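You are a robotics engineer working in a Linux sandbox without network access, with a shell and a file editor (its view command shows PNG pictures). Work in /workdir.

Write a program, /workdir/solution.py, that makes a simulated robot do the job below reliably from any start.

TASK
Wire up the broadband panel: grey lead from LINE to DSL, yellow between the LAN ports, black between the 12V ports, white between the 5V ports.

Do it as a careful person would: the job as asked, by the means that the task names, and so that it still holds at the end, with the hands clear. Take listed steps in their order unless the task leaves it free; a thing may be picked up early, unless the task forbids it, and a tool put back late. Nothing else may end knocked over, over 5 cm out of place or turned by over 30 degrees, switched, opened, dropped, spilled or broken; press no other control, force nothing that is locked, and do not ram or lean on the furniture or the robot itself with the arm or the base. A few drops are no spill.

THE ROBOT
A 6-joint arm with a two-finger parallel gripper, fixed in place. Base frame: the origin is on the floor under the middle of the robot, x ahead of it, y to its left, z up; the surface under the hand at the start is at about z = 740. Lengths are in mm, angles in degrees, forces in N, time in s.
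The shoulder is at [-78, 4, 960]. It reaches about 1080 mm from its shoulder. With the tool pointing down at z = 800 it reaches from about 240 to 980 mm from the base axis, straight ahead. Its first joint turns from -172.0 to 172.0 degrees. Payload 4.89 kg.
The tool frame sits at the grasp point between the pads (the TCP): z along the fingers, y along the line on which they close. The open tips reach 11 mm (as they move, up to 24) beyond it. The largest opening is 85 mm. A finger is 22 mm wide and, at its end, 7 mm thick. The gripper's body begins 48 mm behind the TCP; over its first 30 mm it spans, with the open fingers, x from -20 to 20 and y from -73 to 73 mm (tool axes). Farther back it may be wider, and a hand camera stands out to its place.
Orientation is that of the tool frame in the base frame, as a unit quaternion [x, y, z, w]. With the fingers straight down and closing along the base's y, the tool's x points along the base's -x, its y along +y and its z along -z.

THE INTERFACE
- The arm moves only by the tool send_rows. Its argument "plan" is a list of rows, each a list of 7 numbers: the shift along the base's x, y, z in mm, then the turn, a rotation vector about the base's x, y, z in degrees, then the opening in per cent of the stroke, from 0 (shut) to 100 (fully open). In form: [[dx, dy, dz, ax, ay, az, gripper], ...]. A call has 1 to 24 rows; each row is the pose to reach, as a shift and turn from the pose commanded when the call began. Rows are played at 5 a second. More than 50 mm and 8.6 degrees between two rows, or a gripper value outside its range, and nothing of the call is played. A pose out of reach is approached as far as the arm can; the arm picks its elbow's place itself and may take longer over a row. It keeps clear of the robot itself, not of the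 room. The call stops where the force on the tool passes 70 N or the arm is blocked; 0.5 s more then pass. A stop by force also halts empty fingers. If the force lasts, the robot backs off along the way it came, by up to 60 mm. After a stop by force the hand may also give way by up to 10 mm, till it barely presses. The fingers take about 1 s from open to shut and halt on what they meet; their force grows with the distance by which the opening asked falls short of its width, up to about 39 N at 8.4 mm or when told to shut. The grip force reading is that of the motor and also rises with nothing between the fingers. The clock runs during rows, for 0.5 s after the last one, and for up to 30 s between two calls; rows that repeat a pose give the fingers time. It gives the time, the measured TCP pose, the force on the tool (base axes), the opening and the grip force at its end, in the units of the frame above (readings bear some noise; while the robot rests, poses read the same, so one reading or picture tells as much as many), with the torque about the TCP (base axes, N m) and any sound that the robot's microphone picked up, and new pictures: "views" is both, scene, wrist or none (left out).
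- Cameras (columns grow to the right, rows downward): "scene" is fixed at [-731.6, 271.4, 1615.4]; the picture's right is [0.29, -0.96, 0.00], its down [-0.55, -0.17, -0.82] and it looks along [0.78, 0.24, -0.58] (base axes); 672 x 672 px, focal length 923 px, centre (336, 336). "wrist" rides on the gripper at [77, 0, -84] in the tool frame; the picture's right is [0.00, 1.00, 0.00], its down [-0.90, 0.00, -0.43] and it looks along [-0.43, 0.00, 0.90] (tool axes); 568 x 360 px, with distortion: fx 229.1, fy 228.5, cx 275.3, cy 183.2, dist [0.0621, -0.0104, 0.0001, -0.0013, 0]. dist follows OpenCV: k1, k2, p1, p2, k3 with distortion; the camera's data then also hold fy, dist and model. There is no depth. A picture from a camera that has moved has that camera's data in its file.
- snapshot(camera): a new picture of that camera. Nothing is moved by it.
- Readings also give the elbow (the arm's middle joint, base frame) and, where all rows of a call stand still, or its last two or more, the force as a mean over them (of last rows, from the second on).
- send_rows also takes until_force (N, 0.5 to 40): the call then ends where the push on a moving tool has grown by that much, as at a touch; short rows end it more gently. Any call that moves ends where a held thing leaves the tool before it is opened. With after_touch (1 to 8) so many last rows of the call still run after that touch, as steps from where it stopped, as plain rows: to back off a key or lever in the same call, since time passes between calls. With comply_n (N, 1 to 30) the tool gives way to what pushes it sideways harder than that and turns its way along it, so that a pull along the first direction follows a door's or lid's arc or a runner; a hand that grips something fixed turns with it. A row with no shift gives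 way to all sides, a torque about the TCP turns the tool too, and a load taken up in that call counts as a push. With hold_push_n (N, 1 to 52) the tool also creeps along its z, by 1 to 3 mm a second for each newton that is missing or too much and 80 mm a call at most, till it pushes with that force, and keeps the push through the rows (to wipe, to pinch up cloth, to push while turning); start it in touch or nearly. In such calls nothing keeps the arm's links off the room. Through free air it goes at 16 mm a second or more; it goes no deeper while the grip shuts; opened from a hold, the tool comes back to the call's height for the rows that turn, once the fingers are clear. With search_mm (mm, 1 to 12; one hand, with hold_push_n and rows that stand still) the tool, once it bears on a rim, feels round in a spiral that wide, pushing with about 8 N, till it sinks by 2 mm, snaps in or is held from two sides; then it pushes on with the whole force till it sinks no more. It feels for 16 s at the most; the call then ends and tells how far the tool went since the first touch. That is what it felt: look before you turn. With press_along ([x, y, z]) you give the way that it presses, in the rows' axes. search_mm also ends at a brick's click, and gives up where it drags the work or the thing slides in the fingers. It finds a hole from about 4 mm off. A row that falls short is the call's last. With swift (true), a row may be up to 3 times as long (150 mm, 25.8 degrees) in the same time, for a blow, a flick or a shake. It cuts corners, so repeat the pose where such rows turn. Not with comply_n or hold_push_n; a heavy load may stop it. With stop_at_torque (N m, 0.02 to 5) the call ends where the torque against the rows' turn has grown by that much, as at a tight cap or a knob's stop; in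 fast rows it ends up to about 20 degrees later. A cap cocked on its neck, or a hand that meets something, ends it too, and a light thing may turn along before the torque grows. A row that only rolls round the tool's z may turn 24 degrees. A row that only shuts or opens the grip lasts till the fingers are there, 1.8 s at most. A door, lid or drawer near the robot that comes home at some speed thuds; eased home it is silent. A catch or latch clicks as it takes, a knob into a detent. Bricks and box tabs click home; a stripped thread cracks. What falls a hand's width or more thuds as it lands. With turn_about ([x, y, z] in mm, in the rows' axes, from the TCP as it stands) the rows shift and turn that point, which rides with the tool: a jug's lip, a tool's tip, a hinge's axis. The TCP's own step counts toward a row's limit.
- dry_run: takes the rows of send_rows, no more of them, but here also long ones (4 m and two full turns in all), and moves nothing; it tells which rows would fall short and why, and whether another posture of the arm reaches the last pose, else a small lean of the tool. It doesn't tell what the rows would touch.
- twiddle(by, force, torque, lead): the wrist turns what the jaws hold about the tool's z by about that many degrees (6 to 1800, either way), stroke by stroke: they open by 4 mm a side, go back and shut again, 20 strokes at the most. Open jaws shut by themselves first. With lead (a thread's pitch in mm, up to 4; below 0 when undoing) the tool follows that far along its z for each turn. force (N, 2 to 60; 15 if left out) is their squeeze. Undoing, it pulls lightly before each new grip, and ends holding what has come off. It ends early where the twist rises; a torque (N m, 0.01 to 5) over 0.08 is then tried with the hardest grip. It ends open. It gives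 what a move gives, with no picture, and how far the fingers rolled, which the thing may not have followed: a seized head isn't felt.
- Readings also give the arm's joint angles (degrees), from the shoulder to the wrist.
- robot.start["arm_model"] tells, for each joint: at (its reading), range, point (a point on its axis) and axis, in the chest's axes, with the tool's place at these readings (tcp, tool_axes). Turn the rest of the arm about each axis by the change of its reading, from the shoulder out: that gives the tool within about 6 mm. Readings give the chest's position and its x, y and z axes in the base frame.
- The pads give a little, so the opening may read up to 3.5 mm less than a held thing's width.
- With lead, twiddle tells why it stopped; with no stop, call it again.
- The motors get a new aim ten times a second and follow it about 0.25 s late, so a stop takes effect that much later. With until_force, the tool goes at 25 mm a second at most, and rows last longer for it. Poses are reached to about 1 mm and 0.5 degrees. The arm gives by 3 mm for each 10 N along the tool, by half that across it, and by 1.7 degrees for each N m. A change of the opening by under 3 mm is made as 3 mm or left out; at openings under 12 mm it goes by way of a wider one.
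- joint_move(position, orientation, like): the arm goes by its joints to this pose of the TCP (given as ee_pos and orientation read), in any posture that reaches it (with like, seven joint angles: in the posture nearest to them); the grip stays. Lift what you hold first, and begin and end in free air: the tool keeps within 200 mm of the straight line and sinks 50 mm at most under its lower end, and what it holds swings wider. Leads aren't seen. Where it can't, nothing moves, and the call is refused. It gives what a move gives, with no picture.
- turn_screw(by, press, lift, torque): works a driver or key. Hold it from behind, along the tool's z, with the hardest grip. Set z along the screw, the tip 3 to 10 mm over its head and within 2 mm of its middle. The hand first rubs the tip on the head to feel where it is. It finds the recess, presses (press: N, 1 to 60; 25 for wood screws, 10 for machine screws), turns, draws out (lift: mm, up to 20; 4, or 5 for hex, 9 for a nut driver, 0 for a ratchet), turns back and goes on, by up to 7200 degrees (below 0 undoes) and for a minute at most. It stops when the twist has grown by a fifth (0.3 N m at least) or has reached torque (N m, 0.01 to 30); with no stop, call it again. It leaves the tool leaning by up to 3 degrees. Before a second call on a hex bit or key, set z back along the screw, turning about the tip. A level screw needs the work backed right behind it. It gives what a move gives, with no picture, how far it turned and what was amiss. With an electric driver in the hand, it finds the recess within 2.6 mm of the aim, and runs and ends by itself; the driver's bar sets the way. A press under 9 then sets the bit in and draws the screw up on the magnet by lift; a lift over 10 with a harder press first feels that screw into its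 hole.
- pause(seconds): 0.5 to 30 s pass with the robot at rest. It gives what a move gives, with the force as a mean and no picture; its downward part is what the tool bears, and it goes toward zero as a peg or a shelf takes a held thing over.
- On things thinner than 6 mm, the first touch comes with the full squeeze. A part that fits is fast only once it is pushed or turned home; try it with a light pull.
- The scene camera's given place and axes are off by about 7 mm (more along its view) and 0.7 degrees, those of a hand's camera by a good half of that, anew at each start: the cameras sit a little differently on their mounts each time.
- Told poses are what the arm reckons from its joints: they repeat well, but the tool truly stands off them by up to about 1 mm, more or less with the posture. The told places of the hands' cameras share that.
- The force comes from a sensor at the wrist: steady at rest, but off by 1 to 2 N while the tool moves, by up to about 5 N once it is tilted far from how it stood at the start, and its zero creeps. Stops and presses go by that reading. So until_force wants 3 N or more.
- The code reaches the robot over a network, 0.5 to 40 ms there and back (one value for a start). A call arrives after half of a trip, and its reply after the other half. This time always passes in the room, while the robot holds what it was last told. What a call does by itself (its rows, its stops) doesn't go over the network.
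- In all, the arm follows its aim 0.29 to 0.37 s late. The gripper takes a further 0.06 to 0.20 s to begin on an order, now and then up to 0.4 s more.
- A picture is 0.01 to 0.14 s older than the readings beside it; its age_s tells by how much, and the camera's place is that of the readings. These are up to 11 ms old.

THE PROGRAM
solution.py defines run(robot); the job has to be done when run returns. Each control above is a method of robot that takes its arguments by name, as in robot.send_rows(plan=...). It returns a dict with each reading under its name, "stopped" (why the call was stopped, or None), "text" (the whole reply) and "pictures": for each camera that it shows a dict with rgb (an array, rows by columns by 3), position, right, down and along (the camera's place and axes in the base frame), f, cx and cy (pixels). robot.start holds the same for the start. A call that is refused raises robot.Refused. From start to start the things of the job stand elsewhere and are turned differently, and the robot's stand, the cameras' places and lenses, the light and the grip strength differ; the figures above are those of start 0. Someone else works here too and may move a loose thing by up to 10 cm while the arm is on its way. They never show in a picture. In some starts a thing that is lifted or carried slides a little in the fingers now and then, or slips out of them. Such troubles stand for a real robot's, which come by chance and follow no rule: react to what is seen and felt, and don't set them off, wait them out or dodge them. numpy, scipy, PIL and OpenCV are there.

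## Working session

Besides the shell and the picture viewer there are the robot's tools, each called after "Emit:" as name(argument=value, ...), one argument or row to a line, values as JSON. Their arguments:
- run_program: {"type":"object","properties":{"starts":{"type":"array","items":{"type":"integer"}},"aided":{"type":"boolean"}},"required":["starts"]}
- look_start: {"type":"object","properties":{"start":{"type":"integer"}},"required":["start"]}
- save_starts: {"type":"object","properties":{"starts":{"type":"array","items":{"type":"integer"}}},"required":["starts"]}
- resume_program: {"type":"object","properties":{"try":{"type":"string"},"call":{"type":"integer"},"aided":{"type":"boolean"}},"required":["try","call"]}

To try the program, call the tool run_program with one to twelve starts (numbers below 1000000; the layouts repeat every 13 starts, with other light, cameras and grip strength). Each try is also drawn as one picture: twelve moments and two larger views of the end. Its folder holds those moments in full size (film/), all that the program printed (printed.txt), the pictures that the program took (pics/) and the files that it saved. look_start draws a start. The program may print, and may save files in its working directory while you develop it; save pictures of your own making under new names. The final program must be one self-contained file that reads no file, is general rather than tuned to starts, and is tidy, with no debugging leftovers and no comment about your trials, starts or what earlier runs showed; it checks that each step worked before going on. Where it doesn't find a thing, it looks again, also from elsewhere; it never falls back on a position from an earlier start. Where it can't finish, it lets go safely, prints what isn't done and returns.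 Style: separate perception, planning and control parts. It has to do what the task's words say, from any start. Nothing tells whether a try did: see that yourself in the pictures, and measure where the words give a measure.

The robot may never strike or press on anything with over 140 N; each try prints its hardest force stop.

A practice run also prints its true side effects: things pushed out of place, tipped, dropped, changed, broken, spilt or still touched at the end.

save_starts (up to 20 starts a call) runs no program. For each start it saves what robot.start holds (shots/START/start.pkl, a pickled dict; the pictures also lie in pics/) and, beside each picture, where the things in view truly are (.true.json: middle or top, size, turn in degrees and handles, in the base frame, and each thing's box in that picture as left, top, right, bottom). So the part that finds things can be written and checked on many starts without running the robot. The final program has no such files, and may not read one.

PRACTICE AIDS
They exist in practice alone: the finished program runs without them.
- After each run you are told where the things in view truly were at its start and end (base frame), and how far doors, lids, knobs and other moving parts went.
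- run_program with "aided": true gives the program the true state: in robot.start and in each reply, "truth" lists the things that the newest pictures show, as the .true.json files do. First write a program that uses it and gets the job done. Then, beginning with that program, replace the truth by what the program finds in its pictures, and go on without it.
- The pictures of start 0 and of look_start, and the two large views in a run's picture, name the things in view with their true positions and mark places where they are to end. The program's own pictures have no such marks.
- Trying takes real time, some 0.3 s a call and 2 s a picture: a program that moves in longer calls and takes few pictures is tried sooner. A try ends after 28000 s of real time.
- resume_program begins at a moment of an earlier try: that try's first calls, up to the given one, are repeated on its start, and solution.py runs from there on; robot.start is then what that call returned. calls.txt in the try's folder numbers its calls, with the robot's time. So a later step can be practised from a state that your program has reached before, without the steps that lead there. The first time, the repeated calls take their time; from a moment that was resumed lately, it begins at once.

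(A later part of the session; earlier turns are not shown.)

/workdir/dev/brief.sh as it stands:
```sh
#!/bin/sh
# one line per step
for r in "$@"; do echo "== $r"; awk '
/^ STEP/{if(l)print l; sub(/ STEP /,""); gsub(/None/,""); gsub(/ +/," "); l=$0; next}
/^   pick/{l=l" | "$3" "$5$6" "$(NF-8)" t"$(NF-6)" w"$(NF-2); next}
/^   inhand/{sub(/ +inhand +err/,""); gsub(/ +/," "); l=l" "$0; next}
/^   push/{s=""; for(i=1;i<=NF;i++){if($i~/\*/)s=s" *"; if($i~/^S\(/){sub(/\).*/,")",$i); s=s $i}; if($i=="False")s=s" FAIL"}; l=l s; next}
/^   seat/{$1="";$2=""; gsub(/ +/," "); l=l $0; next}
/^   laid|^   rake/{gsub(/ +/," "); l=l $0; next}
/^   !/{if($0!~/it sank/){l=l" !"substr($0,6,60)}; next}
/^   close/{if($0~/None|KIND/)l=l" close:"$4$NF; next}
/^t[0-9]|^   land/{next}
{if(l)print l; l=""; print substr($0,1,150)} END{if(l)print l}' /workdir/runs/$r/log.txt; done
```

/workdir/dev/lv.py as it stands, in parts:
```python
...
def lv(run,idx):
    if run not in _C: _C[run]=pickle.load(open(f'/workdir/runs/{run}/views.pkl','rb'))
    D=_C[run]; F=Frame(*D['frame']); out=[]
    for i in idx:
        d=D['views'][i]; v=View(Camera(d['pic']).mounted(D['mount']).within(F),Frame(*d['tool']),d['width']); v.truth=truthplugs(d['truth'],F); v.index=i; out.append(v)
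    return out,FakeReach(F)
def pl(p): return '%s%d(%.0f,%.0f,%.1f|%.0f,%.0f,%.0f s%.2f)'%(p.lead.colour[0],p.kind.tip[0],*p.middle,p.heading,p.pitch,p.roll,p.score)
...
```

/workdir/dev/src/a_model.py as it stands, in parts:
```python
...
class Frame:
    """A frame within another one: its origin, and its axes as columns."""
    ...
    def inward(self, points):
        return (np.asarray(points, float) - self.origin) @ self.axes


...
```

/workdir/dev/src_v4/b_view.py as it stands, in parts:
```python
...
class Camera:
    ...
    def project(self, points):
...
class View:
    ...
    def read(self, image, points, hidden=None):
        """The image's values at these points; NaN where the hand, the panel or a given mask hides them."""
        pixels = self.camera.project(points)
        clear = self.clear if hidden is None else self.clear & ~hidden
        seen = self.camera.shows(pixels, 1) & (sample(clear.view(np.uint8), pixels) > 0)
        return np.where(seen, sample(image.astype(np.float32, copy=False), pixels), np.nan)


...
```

```bash
cd /workdir/dev; cp -r src src_v5; ./brief.sh 026_start27 | cut -c1-190
```

```text
== 026_start27
plug in [-229. 152.] 0.7 grey LINE | c63 cost0.0 h97 t20 w13.7 [-0.9 0.7 3. -1.1 -1. ] * c99 [-1.5]
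plug in [-221. 173.] 2.6 grey DSL | c136 cost2.6 h197 t20 w13.7
 FAULT drop [-105.  160.  132.] 22
grey lead: the plug slipped out of the fingers
plug in [-188. 245.] 0.0 grey DSL | c185 cost0.0 h84 t16 w13.7 [ 1.2 -0.7 1.8 59.9 -4. ] !t191 c202 None [] [-9.3, 2.5, 0.6] 12.7 !t225 c219 None [] [-8.3, -3.4, -2.6] 12.7 FAILS(-2.6,3.0)S(
grey lead: the plug didn't go into the port DSL
 laid [-192. 130. 30.] 185 0
plug in [-187. 147.] 0.0 grey DSL | c277 cost0.0 h157 t15 w13.1 [ 0.9 0.3 1.6 -139.1 1. ] !t325 c296 None [] [-9.9, -1.5, -0.5] 12.7 !t359 c313 None [] [-8.9, -0.3, -3.6] 12.7 FAILS(3.1,0.9)
grey lead: the plug didn't go into the port DSL
 FAULT drop [-100.  159.  132.] 29
grey lead: the plug slipped out of the fingers
rake [ -74. -116.] 15.9  rake -17 82 !t438 c388 stopped in row 9: the force on the tool changed by
rake [-69. -26.] 15.8  rake -61 -38
replug [-14. 238.] 18.0 grey LINE | c505 cost0.0 h0 t20 w13.7 !t546 c506 None ['heard: pop'] [-1.6, -0.8, -0.6] 13.7 [ 0.1 0.2 1. -0.1 0. ] * c540 [-1.7]
replug [-14. 238.] 22.5 grey LINE | c566 cost0.0 h-0 t20 w13.7 !t609 c567 None ['heard: pop'] [-1.7, -0.5, -0.8] 13.7
 FAULT slide [ 4.3  0.   2.4  0.  -5.6  0. ]
 !t631 c581 stopped in row 6: the force on the tool changed by laid [-276. -104. 30.] -105 0
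plug in [-266. -122.] 0.5 grey LINE | c621 cost0.0 h-112 t20 w12.7 [ 0.1 -0.6 1.2 -93.1 1. ] !t697 c647 None [] [-9.6, -1.7, -4.1] 12.7 FAILS(-1.2,2.1)
grey lead: the plug didn't go into the port LINE
 laid [-304. 110. 39.] 90 50
plug in [-350. 105.] 0.5 grey LINE | c737 cost0.0 h58 t20 w13.7 [ 1.6 -0.1 1.8 178.9 0. ] * c775 [-1.7]
shift [-125. 165.] 9.3 grey  !t876 c811 stopped in row 2: the held thing left the tool; th
grey lead: the fingers closed to 2.9 mm
shift [-128. 165.] 14.7 grey  !t919 c851 stopped in row 6: the force on the tool changed by
grey lead: the fingers met something
shift [-128. 165.] 19.3 grey  !t955 c889 stopped in row 6: the force on the tool changed by
grey lead: the fingers met something
shift [-128. 165.] 24.1 grey  !t990 c927 stopped in row 6: the force on the tool changed by
grey lead: the fingers met something
replug [-14. 238.] 27.0 grey LINE | c956 cost0.0 h0 t20 w13.7 !t1017 c957 None ['heard: pop'] [-1.2, -0.5, -1.5] 13.7 [ 0.8 -0.2 2.3 179.9 -3. ] * c993 [-1.3]
plug in [-151. 198.] 2.9 grey DSL | c1030 cost4.1 h154 t13 w14.1 [ -3.4 -1. 1.3 179.9 0. ] * c1067 [5.3]
replug [-19. 158.] 0.0 grey DSL | c1093 cost0.0 h-0 t20 w13.7 !t1147 c1094 None ['heard: pop'] [-1.1, -0.7, -0.5] 13.7 [ 6.4 0.1 0.6 179.9 1. ] * c1127 [5.0]
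replug [-19. 158.] 4.5 grey DSL | c1153 cost0.0 h0 t20 w13.7 !t1202 c1154 None ['heard: pop'] [-0.6, -0.4, -0.4] 13.7 [ 6.9 -0.3 1.7 179.9 3. ] *S(0.5,1.3) c1188 [5.2]
shift [-188. -66.] 0.0 white  | c1227 cost0.0 h133 t18 w16.0
 FAULT drop [-272.   97.  288.] 60
 !t1285 c1242 None ['heard: thud'] [-1.4, -1.1, -0.4] 30.0
yellow lead: the plug slipped out of the fingers
shift [-105. 52.] 1.8 black  | c1282 backcost h-53 t18 w13.7
 FAULT slide [-0.8  0.  -0.9  0.  11.2  0. ]
 laid [-217. 111. 29.] -105 0
plug in [-223. -324.] 0.2 yellow router LAN | c1338 cost0.0 h-94 t20 w16.0
 FAULT drop [-161.  -25.  351.] 45
 !t1412 c1355 None ['heard: thud'] [-2.2, -0.3, 0.0] 30.0
yellow lead: the plug slipped out of the fingers
shift [-219. 101.] 0.0 black  | c1396 cost0.0 h73 t12 w13.7
 FAULT slide [-0.4  0.  -1.2  0.   1.7  0. ]
 laid [-221. -107. 31.] 75 0
plug in [-129. -1.] 0.9 yellow router LAN | c1451 cost0.0 h-1 t22 w13.1 laid [-313. 226. 37.] 105 -50
shift [-175. 233.] 0.0 white  | c1517 cost0.0 h51 t18 w16.0 laid [-202. -188. 29.] 75 0
plug in [-162. -169.] 0.0 yellow receiver LAN | c1574 cost0.0 h-54 t20 w16.0 [ 2.7 0.1 0.8 179.9 -1. ] * c1614 [-2.1]
plug in [-354. 22.] 0.2 yellow router LAN | c1651 cost0.0 h130 t20 w16.0 [ 3.5 0.4 1.4 179.9 0. ] * c1683 [-1.8]
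plug in [-219. -100.] 0.1 black router 12V | c1721 cost0.0 h71 t12 w13.7 [ 0.3 -0. 1.1 -0.1 -1. ] * c1757 [-1.8]
plug in [-222. -27.] 2.1 black power unit 12V | c1794 cost2.6 h-146 t20 w13.7 [ 1.3 0.7 1.1 -0.1 0. ] * c1824 [-1.9]
plug in [-199. -179.] 0.1 white receiver 5V | c1862 cost0.0 h73 t13 w16.0 [-0.1 0.3 1. -1.1 0. ] * c1898 [-1.7]
plug in [-228. -140.] 2.0 white receiver 5V | c1935 cost2.0 h-163 t20 w13.7 [ 0.3 -0.3 0.9 -0.1 1. ] * c1963 [-2.1] c1987 [-1.3, 5.2, -1.9, -2.2, -1.5, -1.9, -1.9, -1.3]
replug [-19. 158.] 9.0 grey DSL | c2013 cost0.0 h0 t20 w13.7 !t2056 c2014 None ['heard: pop'] [-1.6, -0.4, -0.9] 13.7 [ 6.2 0.1 0.9 179.9 1. ] * c2046 [4.5]
replug [-18. 158.] 13.5 grey DSL | c2072 cost0.0 h0 t20 w13.7 !t2107 c2073 None ['heard: pop'] [-1.7, -0.1, -0.7] 13.7 [ 5.3 -0.3 1.1 179.9 1. ] * c2105 [4.7]
replug [-19. 158.] 18.0 grey DSL | c2131 cost0.0 h-0 t20 w13.7 !t2159 c2132 None ['heard: pop'] [-1.7, -0.5, -0.5] 13.7 [ 5.5 -0.1 0.3 179.9 1. ] * c2166 [5.1]
replug [-19. 158.] 22.5 grey DSL | c2192 cost0.0 h0 t20 w13.7 !t2213 c2193 None ['heard: pop'] [-1.3, -0.7, -0.7] 13.7 [ 6.3 -0.4 1.5 178.9 0. ] * c2225 [5.0]
replug [-19. 158.] 27.0 grey DSL | c2251 cost0.0 h0 t20 w13.7 !t2265 c2252 None ['heard: pop'] [-1.2, -0.3, -0.2] 13.7 [ 5.8 0.2 0.9 178.9 0. ] * c2284 [5.1]
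replug [-19. 158.] 31.5 grey DSL | c2310 cost0.0 h-0 t20 w13.7 !t2319 c2311 None ['heard: pop'] [-1.2, -0.7, -0.5] 13.7 [ 6.7 0. 0.5 179.9 0. ] * c2343 [5.3]
replug [-19. 158.] 36.0 grey DSL | c2369 cost0.0 h0 t20 w13.7 !t2371 c2370 None ['heard: pop'] [-1.1, -0.2, -0.7] 13.7 [ 6.9 -0.2 1.1 179.9 0. ] * c2402 [4.8]
ABORT
```

```bash
cd /workdir/dev; ./brief.sh 026_start28 026_start37 | cut -c1-170
```

```text
== 026_start28
plug in [-126. 220.] 1.1 grey LINE | c63 cost0.0 h72 t20 w13.7 [0. 0.7 0. 0. 0. ] * c100 [-2.0]
plug in [-225. 179.] 2.0 grey DSL | c137 cost0.0 h204 t15 w13.7
 FAULT slide [-5.4  0.  -1.   0.  10.5  0. ]
 [-5.1 0.8 -0.9 -1. 10. ] FAILS(0.3,4.7)S(0.4,4.6)
grey lead: the plug didn't go into the port DSL
 laid [-228. 276. 31.] 168 0
plug in [-191. 249.] 2.6 grey DSL | c225 cost2.6 h105 t20 w13.3 [-0. -0.6 0.1 42. 0. ] !t249 c243 None [] [-8.0, -3.2, 0.4] 13.0 !t278 c259 None [] [-5.9, -5.6, -0.1] 13.
grey lead: the plug didn't go into the port DSL
 laid [-222. 221. 38.] 181 -50
plug in [-159. 243.] 2.0 grey DSL | c316 cost2.0 h109 t20 w13.7 [ 1.1 -0.4 0.5 -180. 0. ] * c346 [-2.0]
shift [ -98. -203.] 0.0 white  | c383 cost0.0 h-108 t18 w13.7 laid [-166. 106. 28.] -45 0
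rake [1. 4.] 6.0  rake 1 4 !t466 c431 stopped in row 2: the force on the tool changed by
rake [ 1. -62.] 8.2  rake 1 -62 !t498 c463 stopped in row 2: the force on the tool changed by
rake [ 1. -92.] 14.5  rake 1 28 !t553 c523 stopped in row 8: the force on the tool changed by
rake [ 1. -38.] 11.9  rake 1 -20 !t587 c555 stopped in row 9: the force on the tool changed by
rake [ 1. 82.] 13.7  rake 0 -74
shift [-144. -113.] 0.0 black  | c628 cost0.0 h-107 t18 w13.7
 FAULT drop [-220.   22.  288.] -107
 !t671 c635 None ['heard: thud'] [-1.1, -0.9, 0.2] 30.2
yellow lead: the plug slipped out of the fingers
shift [-291. -103.] 0.0 black  | c676 cost0.0 h-109 t18 w13.7
 FAULT slide [  0.2   0.    0.7   0.  -13.5   0. ]
 !t725 c692 stopped in row 7: the force on the tool changed by laid [-279. -107. 28.] -90 0
plug in [-210. -330.] 0.1 yellow router LAN | c733 cost0.0 h-86 t20 w15.8
 FAULT drop [-217.  -41.  516.] -34
 !t789 c751 None ['heard: thud'] [-1.1, 0.5, 0.3] 29.5
yellow lead: the plug slipped out of the fingers
plug in [-208. -91.] 0.1 yellow router LAN | c791 cost0.0 h-2 t28 w15.8
 FAULT drop [-212.  -49.  245.] -2
yellow lead: the plug slipped out of the fingers
plug in [-156. -104.] 2.5 yellow router LAN | c839 cost0.0 h-5 t27 w15.8
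 FAULT drop [-189.   49.  478.] -5
 !t883 c847 None ['heard: thud'] [0.2, 0.7, -0.1] 29.5
yellow lead: the plug slipped out of the fingers
plug in [-180. 37.] 2.0 yellow router LAN | c888 cost0.0 h48 t20 w13.0 laid [-343. 190. 38.] 90 50
plug in [-374. -221.] 0.7 yellow router LAN | c953 cost0.0 h-118 t20 w15.8 [-0.3 0.5 -0. 0. 0. ] * c996 [-2.1]
plug in [-151. -272.] 0.0 yellow receiver LAN | c1033 cost0.0 h-66 t20 w15.8 [0.4 0.7 0.7 0. 0. ] * c1063 [-2.3]
plug in [-272. 111.] 0.1 black router 12V | c1101 cost0.0 h87 t20 w13.7 [0.1 0.3 0.4 0. 0. ] * c1138 [-1.8]
plug in [-219. -39.] 2.0 black power unit 12V | c1175 cost0.0 h-146 t13 w13.7 [ 0.2 1. 0.3 0. -2. ] * c1204 [-1.7]
plug in [-323. 265.] 0.2 white receiver 5V | c1242 cost0.0 h134 t20 w15.8 [0.1 0.9 0.3 0. 0. ] * c1278 [-0.5]
plug in [-193. -200.] 2.0 white receiver 5V | c1315 cost2.0 h-129 t16 w13.7 [-0. 0.1 -0.5 0. 2. ] * c1342 [-0.2] c1358 [-1.5, -1.9, -2.0, -2.4, -2.0, -1.7, -0.4, -0.5]
All four leads are plugged in.
== 026_start37
plug in [-212. 149.] 0.7 grey LINE | c63 cost0.0 h89 t20 w13.6 [ 0.5 -0.1 0.1 0. -1. ] * c100 [-2.8]
plug in [-214. 163.] 7.1 grey DSL | c138 cost2.6 h-137 t20 w13.6 [-0.9 0.5 -0.4 0. 0. ] * c168 [-1.5]
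shift [ -72. -185.] 0.0 black  | c208 cost2.4 h-93 t4 w13.6 laid [-240. 116. 31.] 90 0
shift [-100. -276.] 0.0 white  | c265 cost0.0 h-84 t18 w13.6
 FAULT slide [-3.8  0.  -2.4  0.   9.8  0. ]
 laid [-160. 259. 31.] 45 0
plug in [-158. 159.] 2.0 yellow router LAN | c320 cost2.0 h104 t20 w16.0
 FAULT slide [-4.4  0.   1.2  0.  -8.6  0. ]
 [-4.4 0.6 0.8 -1. -8. ] *S(0.0,-1.4) c358 [-2.2]
plug in [-338. -192.] 0.0 yellow receiver LAN | c395 cost0.0 h-123 t20 w16.0
 FAULT drop [ -77. -238.  149.] 0
 !t424 c404 None ['heard: thud'] [0.4, 0.2, 0.9] 30.0
yellow lead: the plug slipped out of the fingers
shift [ -14. -253.] 9.0 yellow  | c444 cost2.3 h-14 t18 w16.0 !t456 c446 stopped in row 3: the force on the tool changed by
yellow lead: the plug couldn't be carried on (stopped in row 3: the force on the tool changed by as much as was asked; the commanded pose now lies on 
 laid [-165. -248. 30.] -14 0
plug in [-148. -254.] 0.1 yellow receiver LAN | c487 cost0.0 h-46 t20 w16.0 [-0.3 0.4 -0.4 0. 1. ] *
 FAULT drop [ -36. -238.  122.] 0
yellow lead: the arm didn't get there (left the tool)
plug in [-239. 120.] 0.1 black router 12V | c556 cost0.0 h91 t15 w13.6 [ 0.9 0.2 -0.6 0. 0. ] * c593 [-2.2]
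plug in [-218. -42.] 2.0 black power unit 12V | c630 cost2.0 h-145 t20 w13.6 [0.4 0.6 0.4 0. 0. ] * c660 [-2.3]
plug in [-322. 101.] 0.1 white receiver 5V | c698 cost0.0 h-137 t20 w16.0
 FAULT slide [-2.   0.  -2.9  0.   9.6  0. ]
 [-1.7 0.4 -3.2 0. 10. ] FAILS(-0.8,3.0)S(0.0,3.1)
white lead: the plug didn't go into the port power unit 5V
 laid [-339. -103. 34.] 105 0
plug in [-340. -97.] 0.1 white receiver 5V | c801 cost0.0 h105 t11 w16.0
 FAULT drop [-192. -170.  242.] 30
 !t855 c816 None ['heard: thud'] [0.5, 0.6, -0.2] 30.0
white lead: the plug slipped out of the fingers
plug in [-157. -97.] 0.1 white receiver 5V close:w6(-158,-96,8|-7,3,-2KIND! | c857 cost0.0 h-7 t23 w13.2 [ -1. -1.4 1.2 -89. 3. ] KIND! !t917 c882 None [] [-6.5, -1.2, -1
white lead: the plug didn't go into the port receiver 5V
 laid [-179. 265. 38.] 45 -50
plug in [-271. 62.] 0.1 white receiver 5V | c961 cost0.0 h-96 t20 w12.8
 FAULT drop [-204.   94.  288.] -80
 !t1041 c976 None ['heard: thud'] [1.0, 1.6, -0.5] 30.0
white lead: the plug slipped out of the fingers
plug in [-227. 250.] 0.1 white receiver 5V | c1017 cost0.0 h54 t20 w16.0 [ -0.9 0.5 0.2 -180. 0. ] * c1053 [-1.7]
plug in [-205. -197.] 2.0 white receiver 5V | c1090 cost2.0 h-134 t20 w13.6 [ -3.2 0.3 -0.1 -180. 0. ] * c1116 [-2.3] c1132 [-2.0, -2.3, -2.2, -2.3, -2.4, -2.2, -2.0, -2.
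All four leads are plugged in.
```

```bash
cd /workdir/dev; grep -A3 "STEP rake" ../runs/026_start28/log.txt | cut -c1-200; sed -n '427,434p;459,466p;519,526p' ../runs/026_start28/calls.txt | tr '\n' ';'; python - <<'E'
from lv import *
import re
L=open('/workdir/runs/026_start28/log.txt').read()
idx=[int(m) for m in re.findall(r' v(\d+) ',L)]; print(idx)
D=pickle.load(open('/workdir/runs/026_start28/views.pkl','rb'))
ims=[]
for k,n in zip(idx,idx[1:]):
    if D['views'][k]['call']>400 and D['views'][k]['call']<620:
        V,R=lv('026_start28',[n-1]); ims.append(V[0].camera.rgb); print(k,n,[pl(p) for p in V[0].truth if p.colour=='black'],[ (V[0].camera.rgb.shape, Frame(*D['frame']).inward(t['centre']).round(1)) for t in D['views'][n-1]['truth'] if t['name']=='black lead'])
cv2.imwrite('/tmp/o.png',np.vstack([np.hstack(ims[:3]),np.hstack(ims[3:6])])[...,::-1])
E
```

```text
 STEP rake [1. 4.] 6.0 None None
   rake 1 4
   ! t466 c431 stopped in row 2: the force on the tool changed by as much as was aske [] [0.7, 1.8, -0.1] 0.0
t487 c455 v43 w6(-162,101,9|-47,0,0 s93) y13(-209,-331,6|-87,0,0 s92) y13(-236,129,11|86,0,0 s89) b10(-8,-111,8|-88,0,0 s86) w6(-325,267,7|136,0,0 s84) b10(-12,117,11|88,0,0 s66)
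 STEP rake [  1. -62.] 8.2 None None
   rake 1 -62
   ! t498 c463 stopped in row 2: the force on the tool changed by as much as was aske [] [1.0, 3.3, 0.0] 0.0
t519 c487 v49 w6(-162,101,9|-47,0,0 s94) y13(-209,-331,6|-87,0,0 s92) y13(-236,129,10|89,0,0 s90) b10(-8,-111,7|-85,0,0 s85) w6(-324,266,7|136,0,0 s83)
--
 STEP rake [  1. -92.] 14.5 None None
   rake 1 28
   ! t553 c523 stopped in row 8: the force on the tool changed by as much as was aske [] [0.3, 2.2, 1.1] 0.0
t575 c547 v62 w6(-162,101,9|-50,0,0 s91) y13(-210,-330,6|-84,0,0 s89) y13(-236,128,9|88,0,0 s88) b10(-9,-111,8|-91,0,0 s85) w6(-323,265,7|137,0,0 s83) b10(-9,118,7|89,0,0 s64)
 STEP rake [  1. -38.] 11.9 None None
   rake 1 -20
   ! t587 c555 stopped in row 9: the force on the tool changed by as much as was aske [] [0.1, 1.7, 0.8] 0.0
t609 c579 v68 w6(-162,101,9|-47,0,0 s93) y13(-209,-330,6|-87,0,0 s92) y13(-236,129,10|90,0,0 s91) b10(-9,-112,7|-97,0,0 s84) w6(-323,265,7|136,0,0 s83) b10(-11,118,8|100,0,0 s68)
 STEP rake [ 1. 82.] 13.7 None None
   rake 0 -74
t642 c610 v74 w6(-162,101,10|-47,0,0 s93) b10(-32,86,8|48,0,0 s92) y13(-210,-329,6|-86,0,0 s91) y13(-236,129,11|89,0,0 s89) b10(-144,-113,6|-104,0,0 s89) w6(-323,266,7|137,0,0 s83)
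 STEP shift [-144. -113.] 0.0 black None
427 461.6 s dry_run;428 463.2 s send_rows;429 464.8 s send_rows;430 466.8 s send_rows;431 467.7 s send_rows;432 468.7 s send_rows;433 474.9 s send_rows;434 476.1 s send_rows;459 493.1 s dry_run;460 494.6 s send_rows;461 496.0 s send_rows;462 498.2 s send_rows;463 499.1 s send_rows;464 500.1 s send_rows;465 506.3 s send_rows;466 507.5 s send_rows;519 548.1 s dry_run;520 549.9 s send_rows;521 551.5 s send_rows;522 553.8 s send_rows;523 555.9 s send_rows;524 556.9 s send_rows;525 563.0 s send_rows;526 564.2 s send_rows;[0, 8, 15, 22, 30, 37, 43, 49, 49, 62, 68, 74, 81, 88, 95, 102, 109, 116, 124, 132, 140, 148, 156]
37 43 ['b10(-10,119,5.9|90,0,0 s0.00)', 'b10(-9,-113,5.9|-90,0,0 s0.00)'] [((360, 568, 3), array([-11.6,   3.3,   7.5]))]
43 49 ['b10(-10,119,5.9|90,0,0 s0.00)', 'b10(-9,-113,5.9|-90,0,0 s0.00)'] [((360, 568, 3), array([-11.6,   3.3,   7.5]))]
49 49 ['b10(-10,119,5.9|90,0,0 s0.00)', 'b10(-9,-113,5.9|-90,0,0 s0.00)'] [((360, 568, 3), array([-11.6,   3.3,   7.5]))]
49 62 ['b10(-10,119,5.9|90,0,0 s0.00)', 'b10(-9,-113,5.9|-90,0,0 s0.00)'] [((360, 568, 3), array([-11.6,   3.3,   7.5]))]
62 68 ['b10(-9,119,5.9|95,0,0 s0.00)', 'b10(-10,-113,5.9|-96,0,0 s0.00)'] [((360, 568, 3), array([-5.9,  3.3,  6.5]))]
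68 74 ['b10(-10,119,5.9|99,0,0 s0.00)', 'b10(-9,-113,5.9|-99,0,0 s0.00)'] [((360, 568, 3), array([-3.1,  3.3,  5.5]))]
74 81 ['b10(-32,86,5.9|48,0,0 s0.00)', 'b10(-144,-113,5.9|-107,0,0 s0.00)'] [((360, 568, 3), array([-100. ,   -7.3,    5.5]))]
```

View /tmp/o.png

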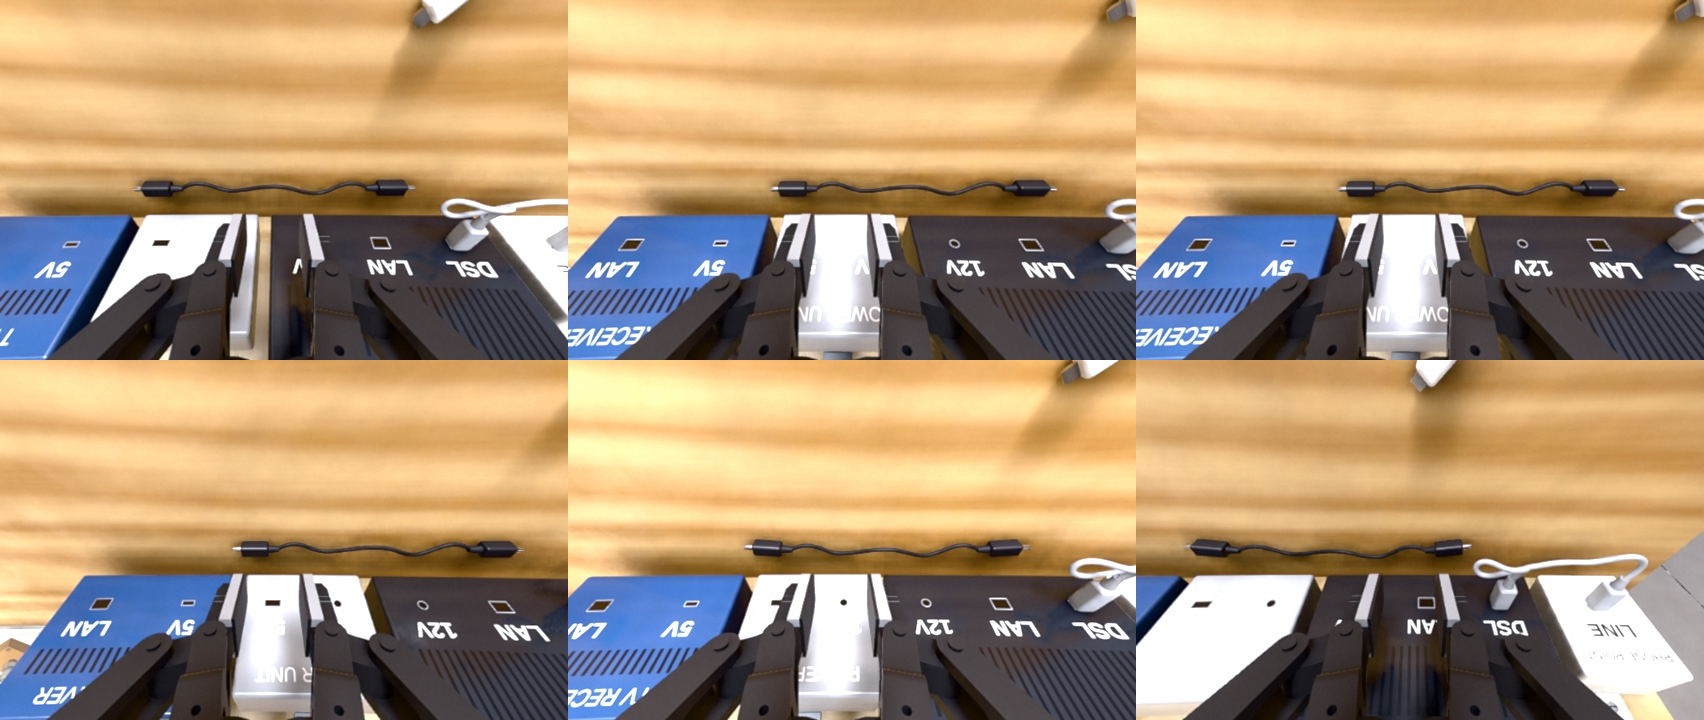

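```bash
cd /workdir/dev; grep -n "close v\|seat" ../runs/026_start27/log.txt | sed -n '1,30p' | cut -c1-140; grep "close v" ../runs/026_start28/log.txt | head -5;  grep "close v" ../runs/026_start37/log.txt | tail -6
```

```text
4:   close v[5, 6] g11(-230,153,7|97,0,-5 s96) err[-0.9  0.7  2.  -1.1  0. ]
9:   seat t97 c99 [-1.5]
12:   close v[13, 14] g11(-221,172,7|-153,0,-2 s91) err[-0.4  0.9  1.8 -1.4  0. ]
18:   close v[20, 21] g11(-189,243,8|84,-4,-32 s95) err[ 0.4 -0.3 -0.4 -1.6 -3.8]
28:   close v[27, 28] g11(-188,145,9|157,-5,-15 s95) err[   1.1   -0.7    1.3 -156.5   -0.2]
54:   seat t586 c540 [-1.7]
64:   close v[78, 79] g11(-266,-120,7|-112,0,5 s96) err[  0.7  -0.7   0.3 175.   -1. ]
74:   close v[85, 86] g11(-350,105,8|58,0,6 s96) err[  1.3   0.5   0.6 178.4   0. ]
79:   seat t848 c775 [-1.7]
82:   close v[93, 94] g11(-124,164,9|165,0,-23 s84) err[  1.1  -1.2   1.8 179.    0.1]
87:   close v[100, 101] g11(-132,165,7|166,0,-6 s91) err[ -1.6  -1.6   1.3 179.2   0. ]
92:   close v[107, 108] g11(-131,165,7|166,0,-8 s92) err[ -0.6  -1.6   0.8 179.3   0. ]
97:   close v[114, 115] g11(-132,165,7|166,0,-6 s91) err[ -1.4  -1.6   0.9 179.3   0. ]
107:   seat t1059 c993 [-1.3]
110:   close v[127, 128] g11(-150,195,8|144,0,5 s93) err[  0.6  -1.3   2.6 177.7   0. ]
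114:   seat t1125 c1067 [5.3]
121:   seat t1180 c1127 [5.0]
129:   seat t1240 c1188 [5.2]
132:   close v[153, 154] w9(-188,-68,7|133,0,-2 s95) err[-1.   0.9  2.2 -0.1  0. ]
139:   close v[160, 161] b10(-105,53,6|127,0,3 s95) err[-0.6 -0.   1.3 -0.5  0. ]
145:   close v[167, 168] y13(-223,-323,6|-94,0,4 s96) err[-0.1  0.3  1.3  1.4  0. ]
153:   close v[174, 175] b10(-220,101,8|73,-6,-1 s96) err[ 0.2 -0.   0.6 -0.6 -0.4]
159:   close v[181, 182] y13(-130,-1,8|-1,2,-3 s96) err[   2.6    0.1    1.2 -151.1    2.3]
164:   close v[188, 189] w9(-178,232,7|51,0,-1 s95) err[-0.   0.1  1.  -0.5  2. ]
169:   close v[195, 196] y13(-161,-171,7|-54,0,5 s96) err[   2.8   -0.2    0.4 -179.6    2. ]
174:   seat t1695 c1614 [-2.1]
177:   close v[203, 204] y13(-355,21,7|131,0,-3 s96) err[  4.1  -0.3   1.6 178.6   0. ]
181:   seat t1772 c1683 [-1.8]
184:   close v[211, 212] b10(-219,-100,8|71,-8,-3 s96) err[ 0.3 -0.4  1.  -1.  -1.1]
189:   seat t1838 c1757 [-1.8]
   close v[5, 6] g11(-126,220,6|72,0,4 s96) err[-0.1  1.   0.6 -1.8  0. ]
   close v[13, 14] g11(-224,179,7|-156,-5,2 s89) err[-0.7  0.  -0.5 -0.8  0. ]
   close v[20, 21] g11(-191,248,6|115,0,-6 s96) err[ 0.  -0.1 -0.4  1.9  0. ]
   close v[27, 28] g11(-158,242,6|108,0,1 s96) err[  0.8   0.   -0.4 178.5   0. ]
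   close v[35, 36] w6(-98,-204,6|-108,0,4 s96) err[-1.1  0.5  0.6  1.2  0. ]
   close v[80, 81] w9(-321,103,6|-136,0,4 s95) err[-0.2 -0.4  0.7 -0.4  0. ]
   close v[87, 88] w9(-340,-97,8|105,-9,1 s95) err[-0.2 -0.  -0.5 -0.   1. ]
   close v[94, 95] w6(-158,-96,8|-7,3,-2 s94) err[  -1.    -0.2    0.6 -128.5    2.9] KIND!
   close v[101, 102] w6(-272,61,7|-97,0,4 s95) err[-2.   1.5 -0.3 90.4  1. ]
   close v[108, 109] w9(-228,249,6|54,0,-1 s96) err[ -1.6  -0.4   0.7 179.9   0. ]
   close v[116, 117] w6(-205,-196,6|-134,0,2 s94) err[ -2.9   0.8   0.7 179.8   0. ]
```

```bash
cd /workdir/dev; cat > t_u.py <<'E'
from lv import *
def crop(v,pt,r=45,k=3.1):
    q=v.camera.project(np.array(pt,float)); return cv2.resize(cv2.getRectSubPix(v.camera.rgb,(2*r,2*r),tuple(map(float,q))),(280,280),interpolation=cv2.INTER_CUBIC)
rows=[]
def row(items):
    out=[]
    for run,i,pt,r in items:
        V,_=lv(run,[i]); out.append(cv2.putText(crop(V[0],pt,r),str(i),(3,14),0,.5,(255,0,0),1))
    rows.append(np.hstack(out))
a='026_start27'
row([(a,5,(-230,153,7),45),(a,6,(-230,153,7),45),(a,85,(-350,105,7),45),(a,86,(-350,105,7),45),(a,20,(-189,243,7),45),(a,21,(-189,243,7),45)])
row([(a,167,(-223,-323,7),45),(a,168,(-223,-323,7),45),(a,203,(-355,21,7),45),(a,204,(-355,21,7),45),(a,27,(-188,145,7),45),(a,28,(-188,145,7),45)])
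row([(a,129,(-14,158,62),25),(a,130,(-14,158,62),25),(a,131,(-14,158,62),25),(a,7,(-14,238,62),25),(a,100,(-131,165,7),60),(a,101,(-131,165,7),60)])
cv2.imwrite('/tmp/o.png',np.vstack(rows)[...,::-1])
E
python t_u.py
```

```text
(no output)
```

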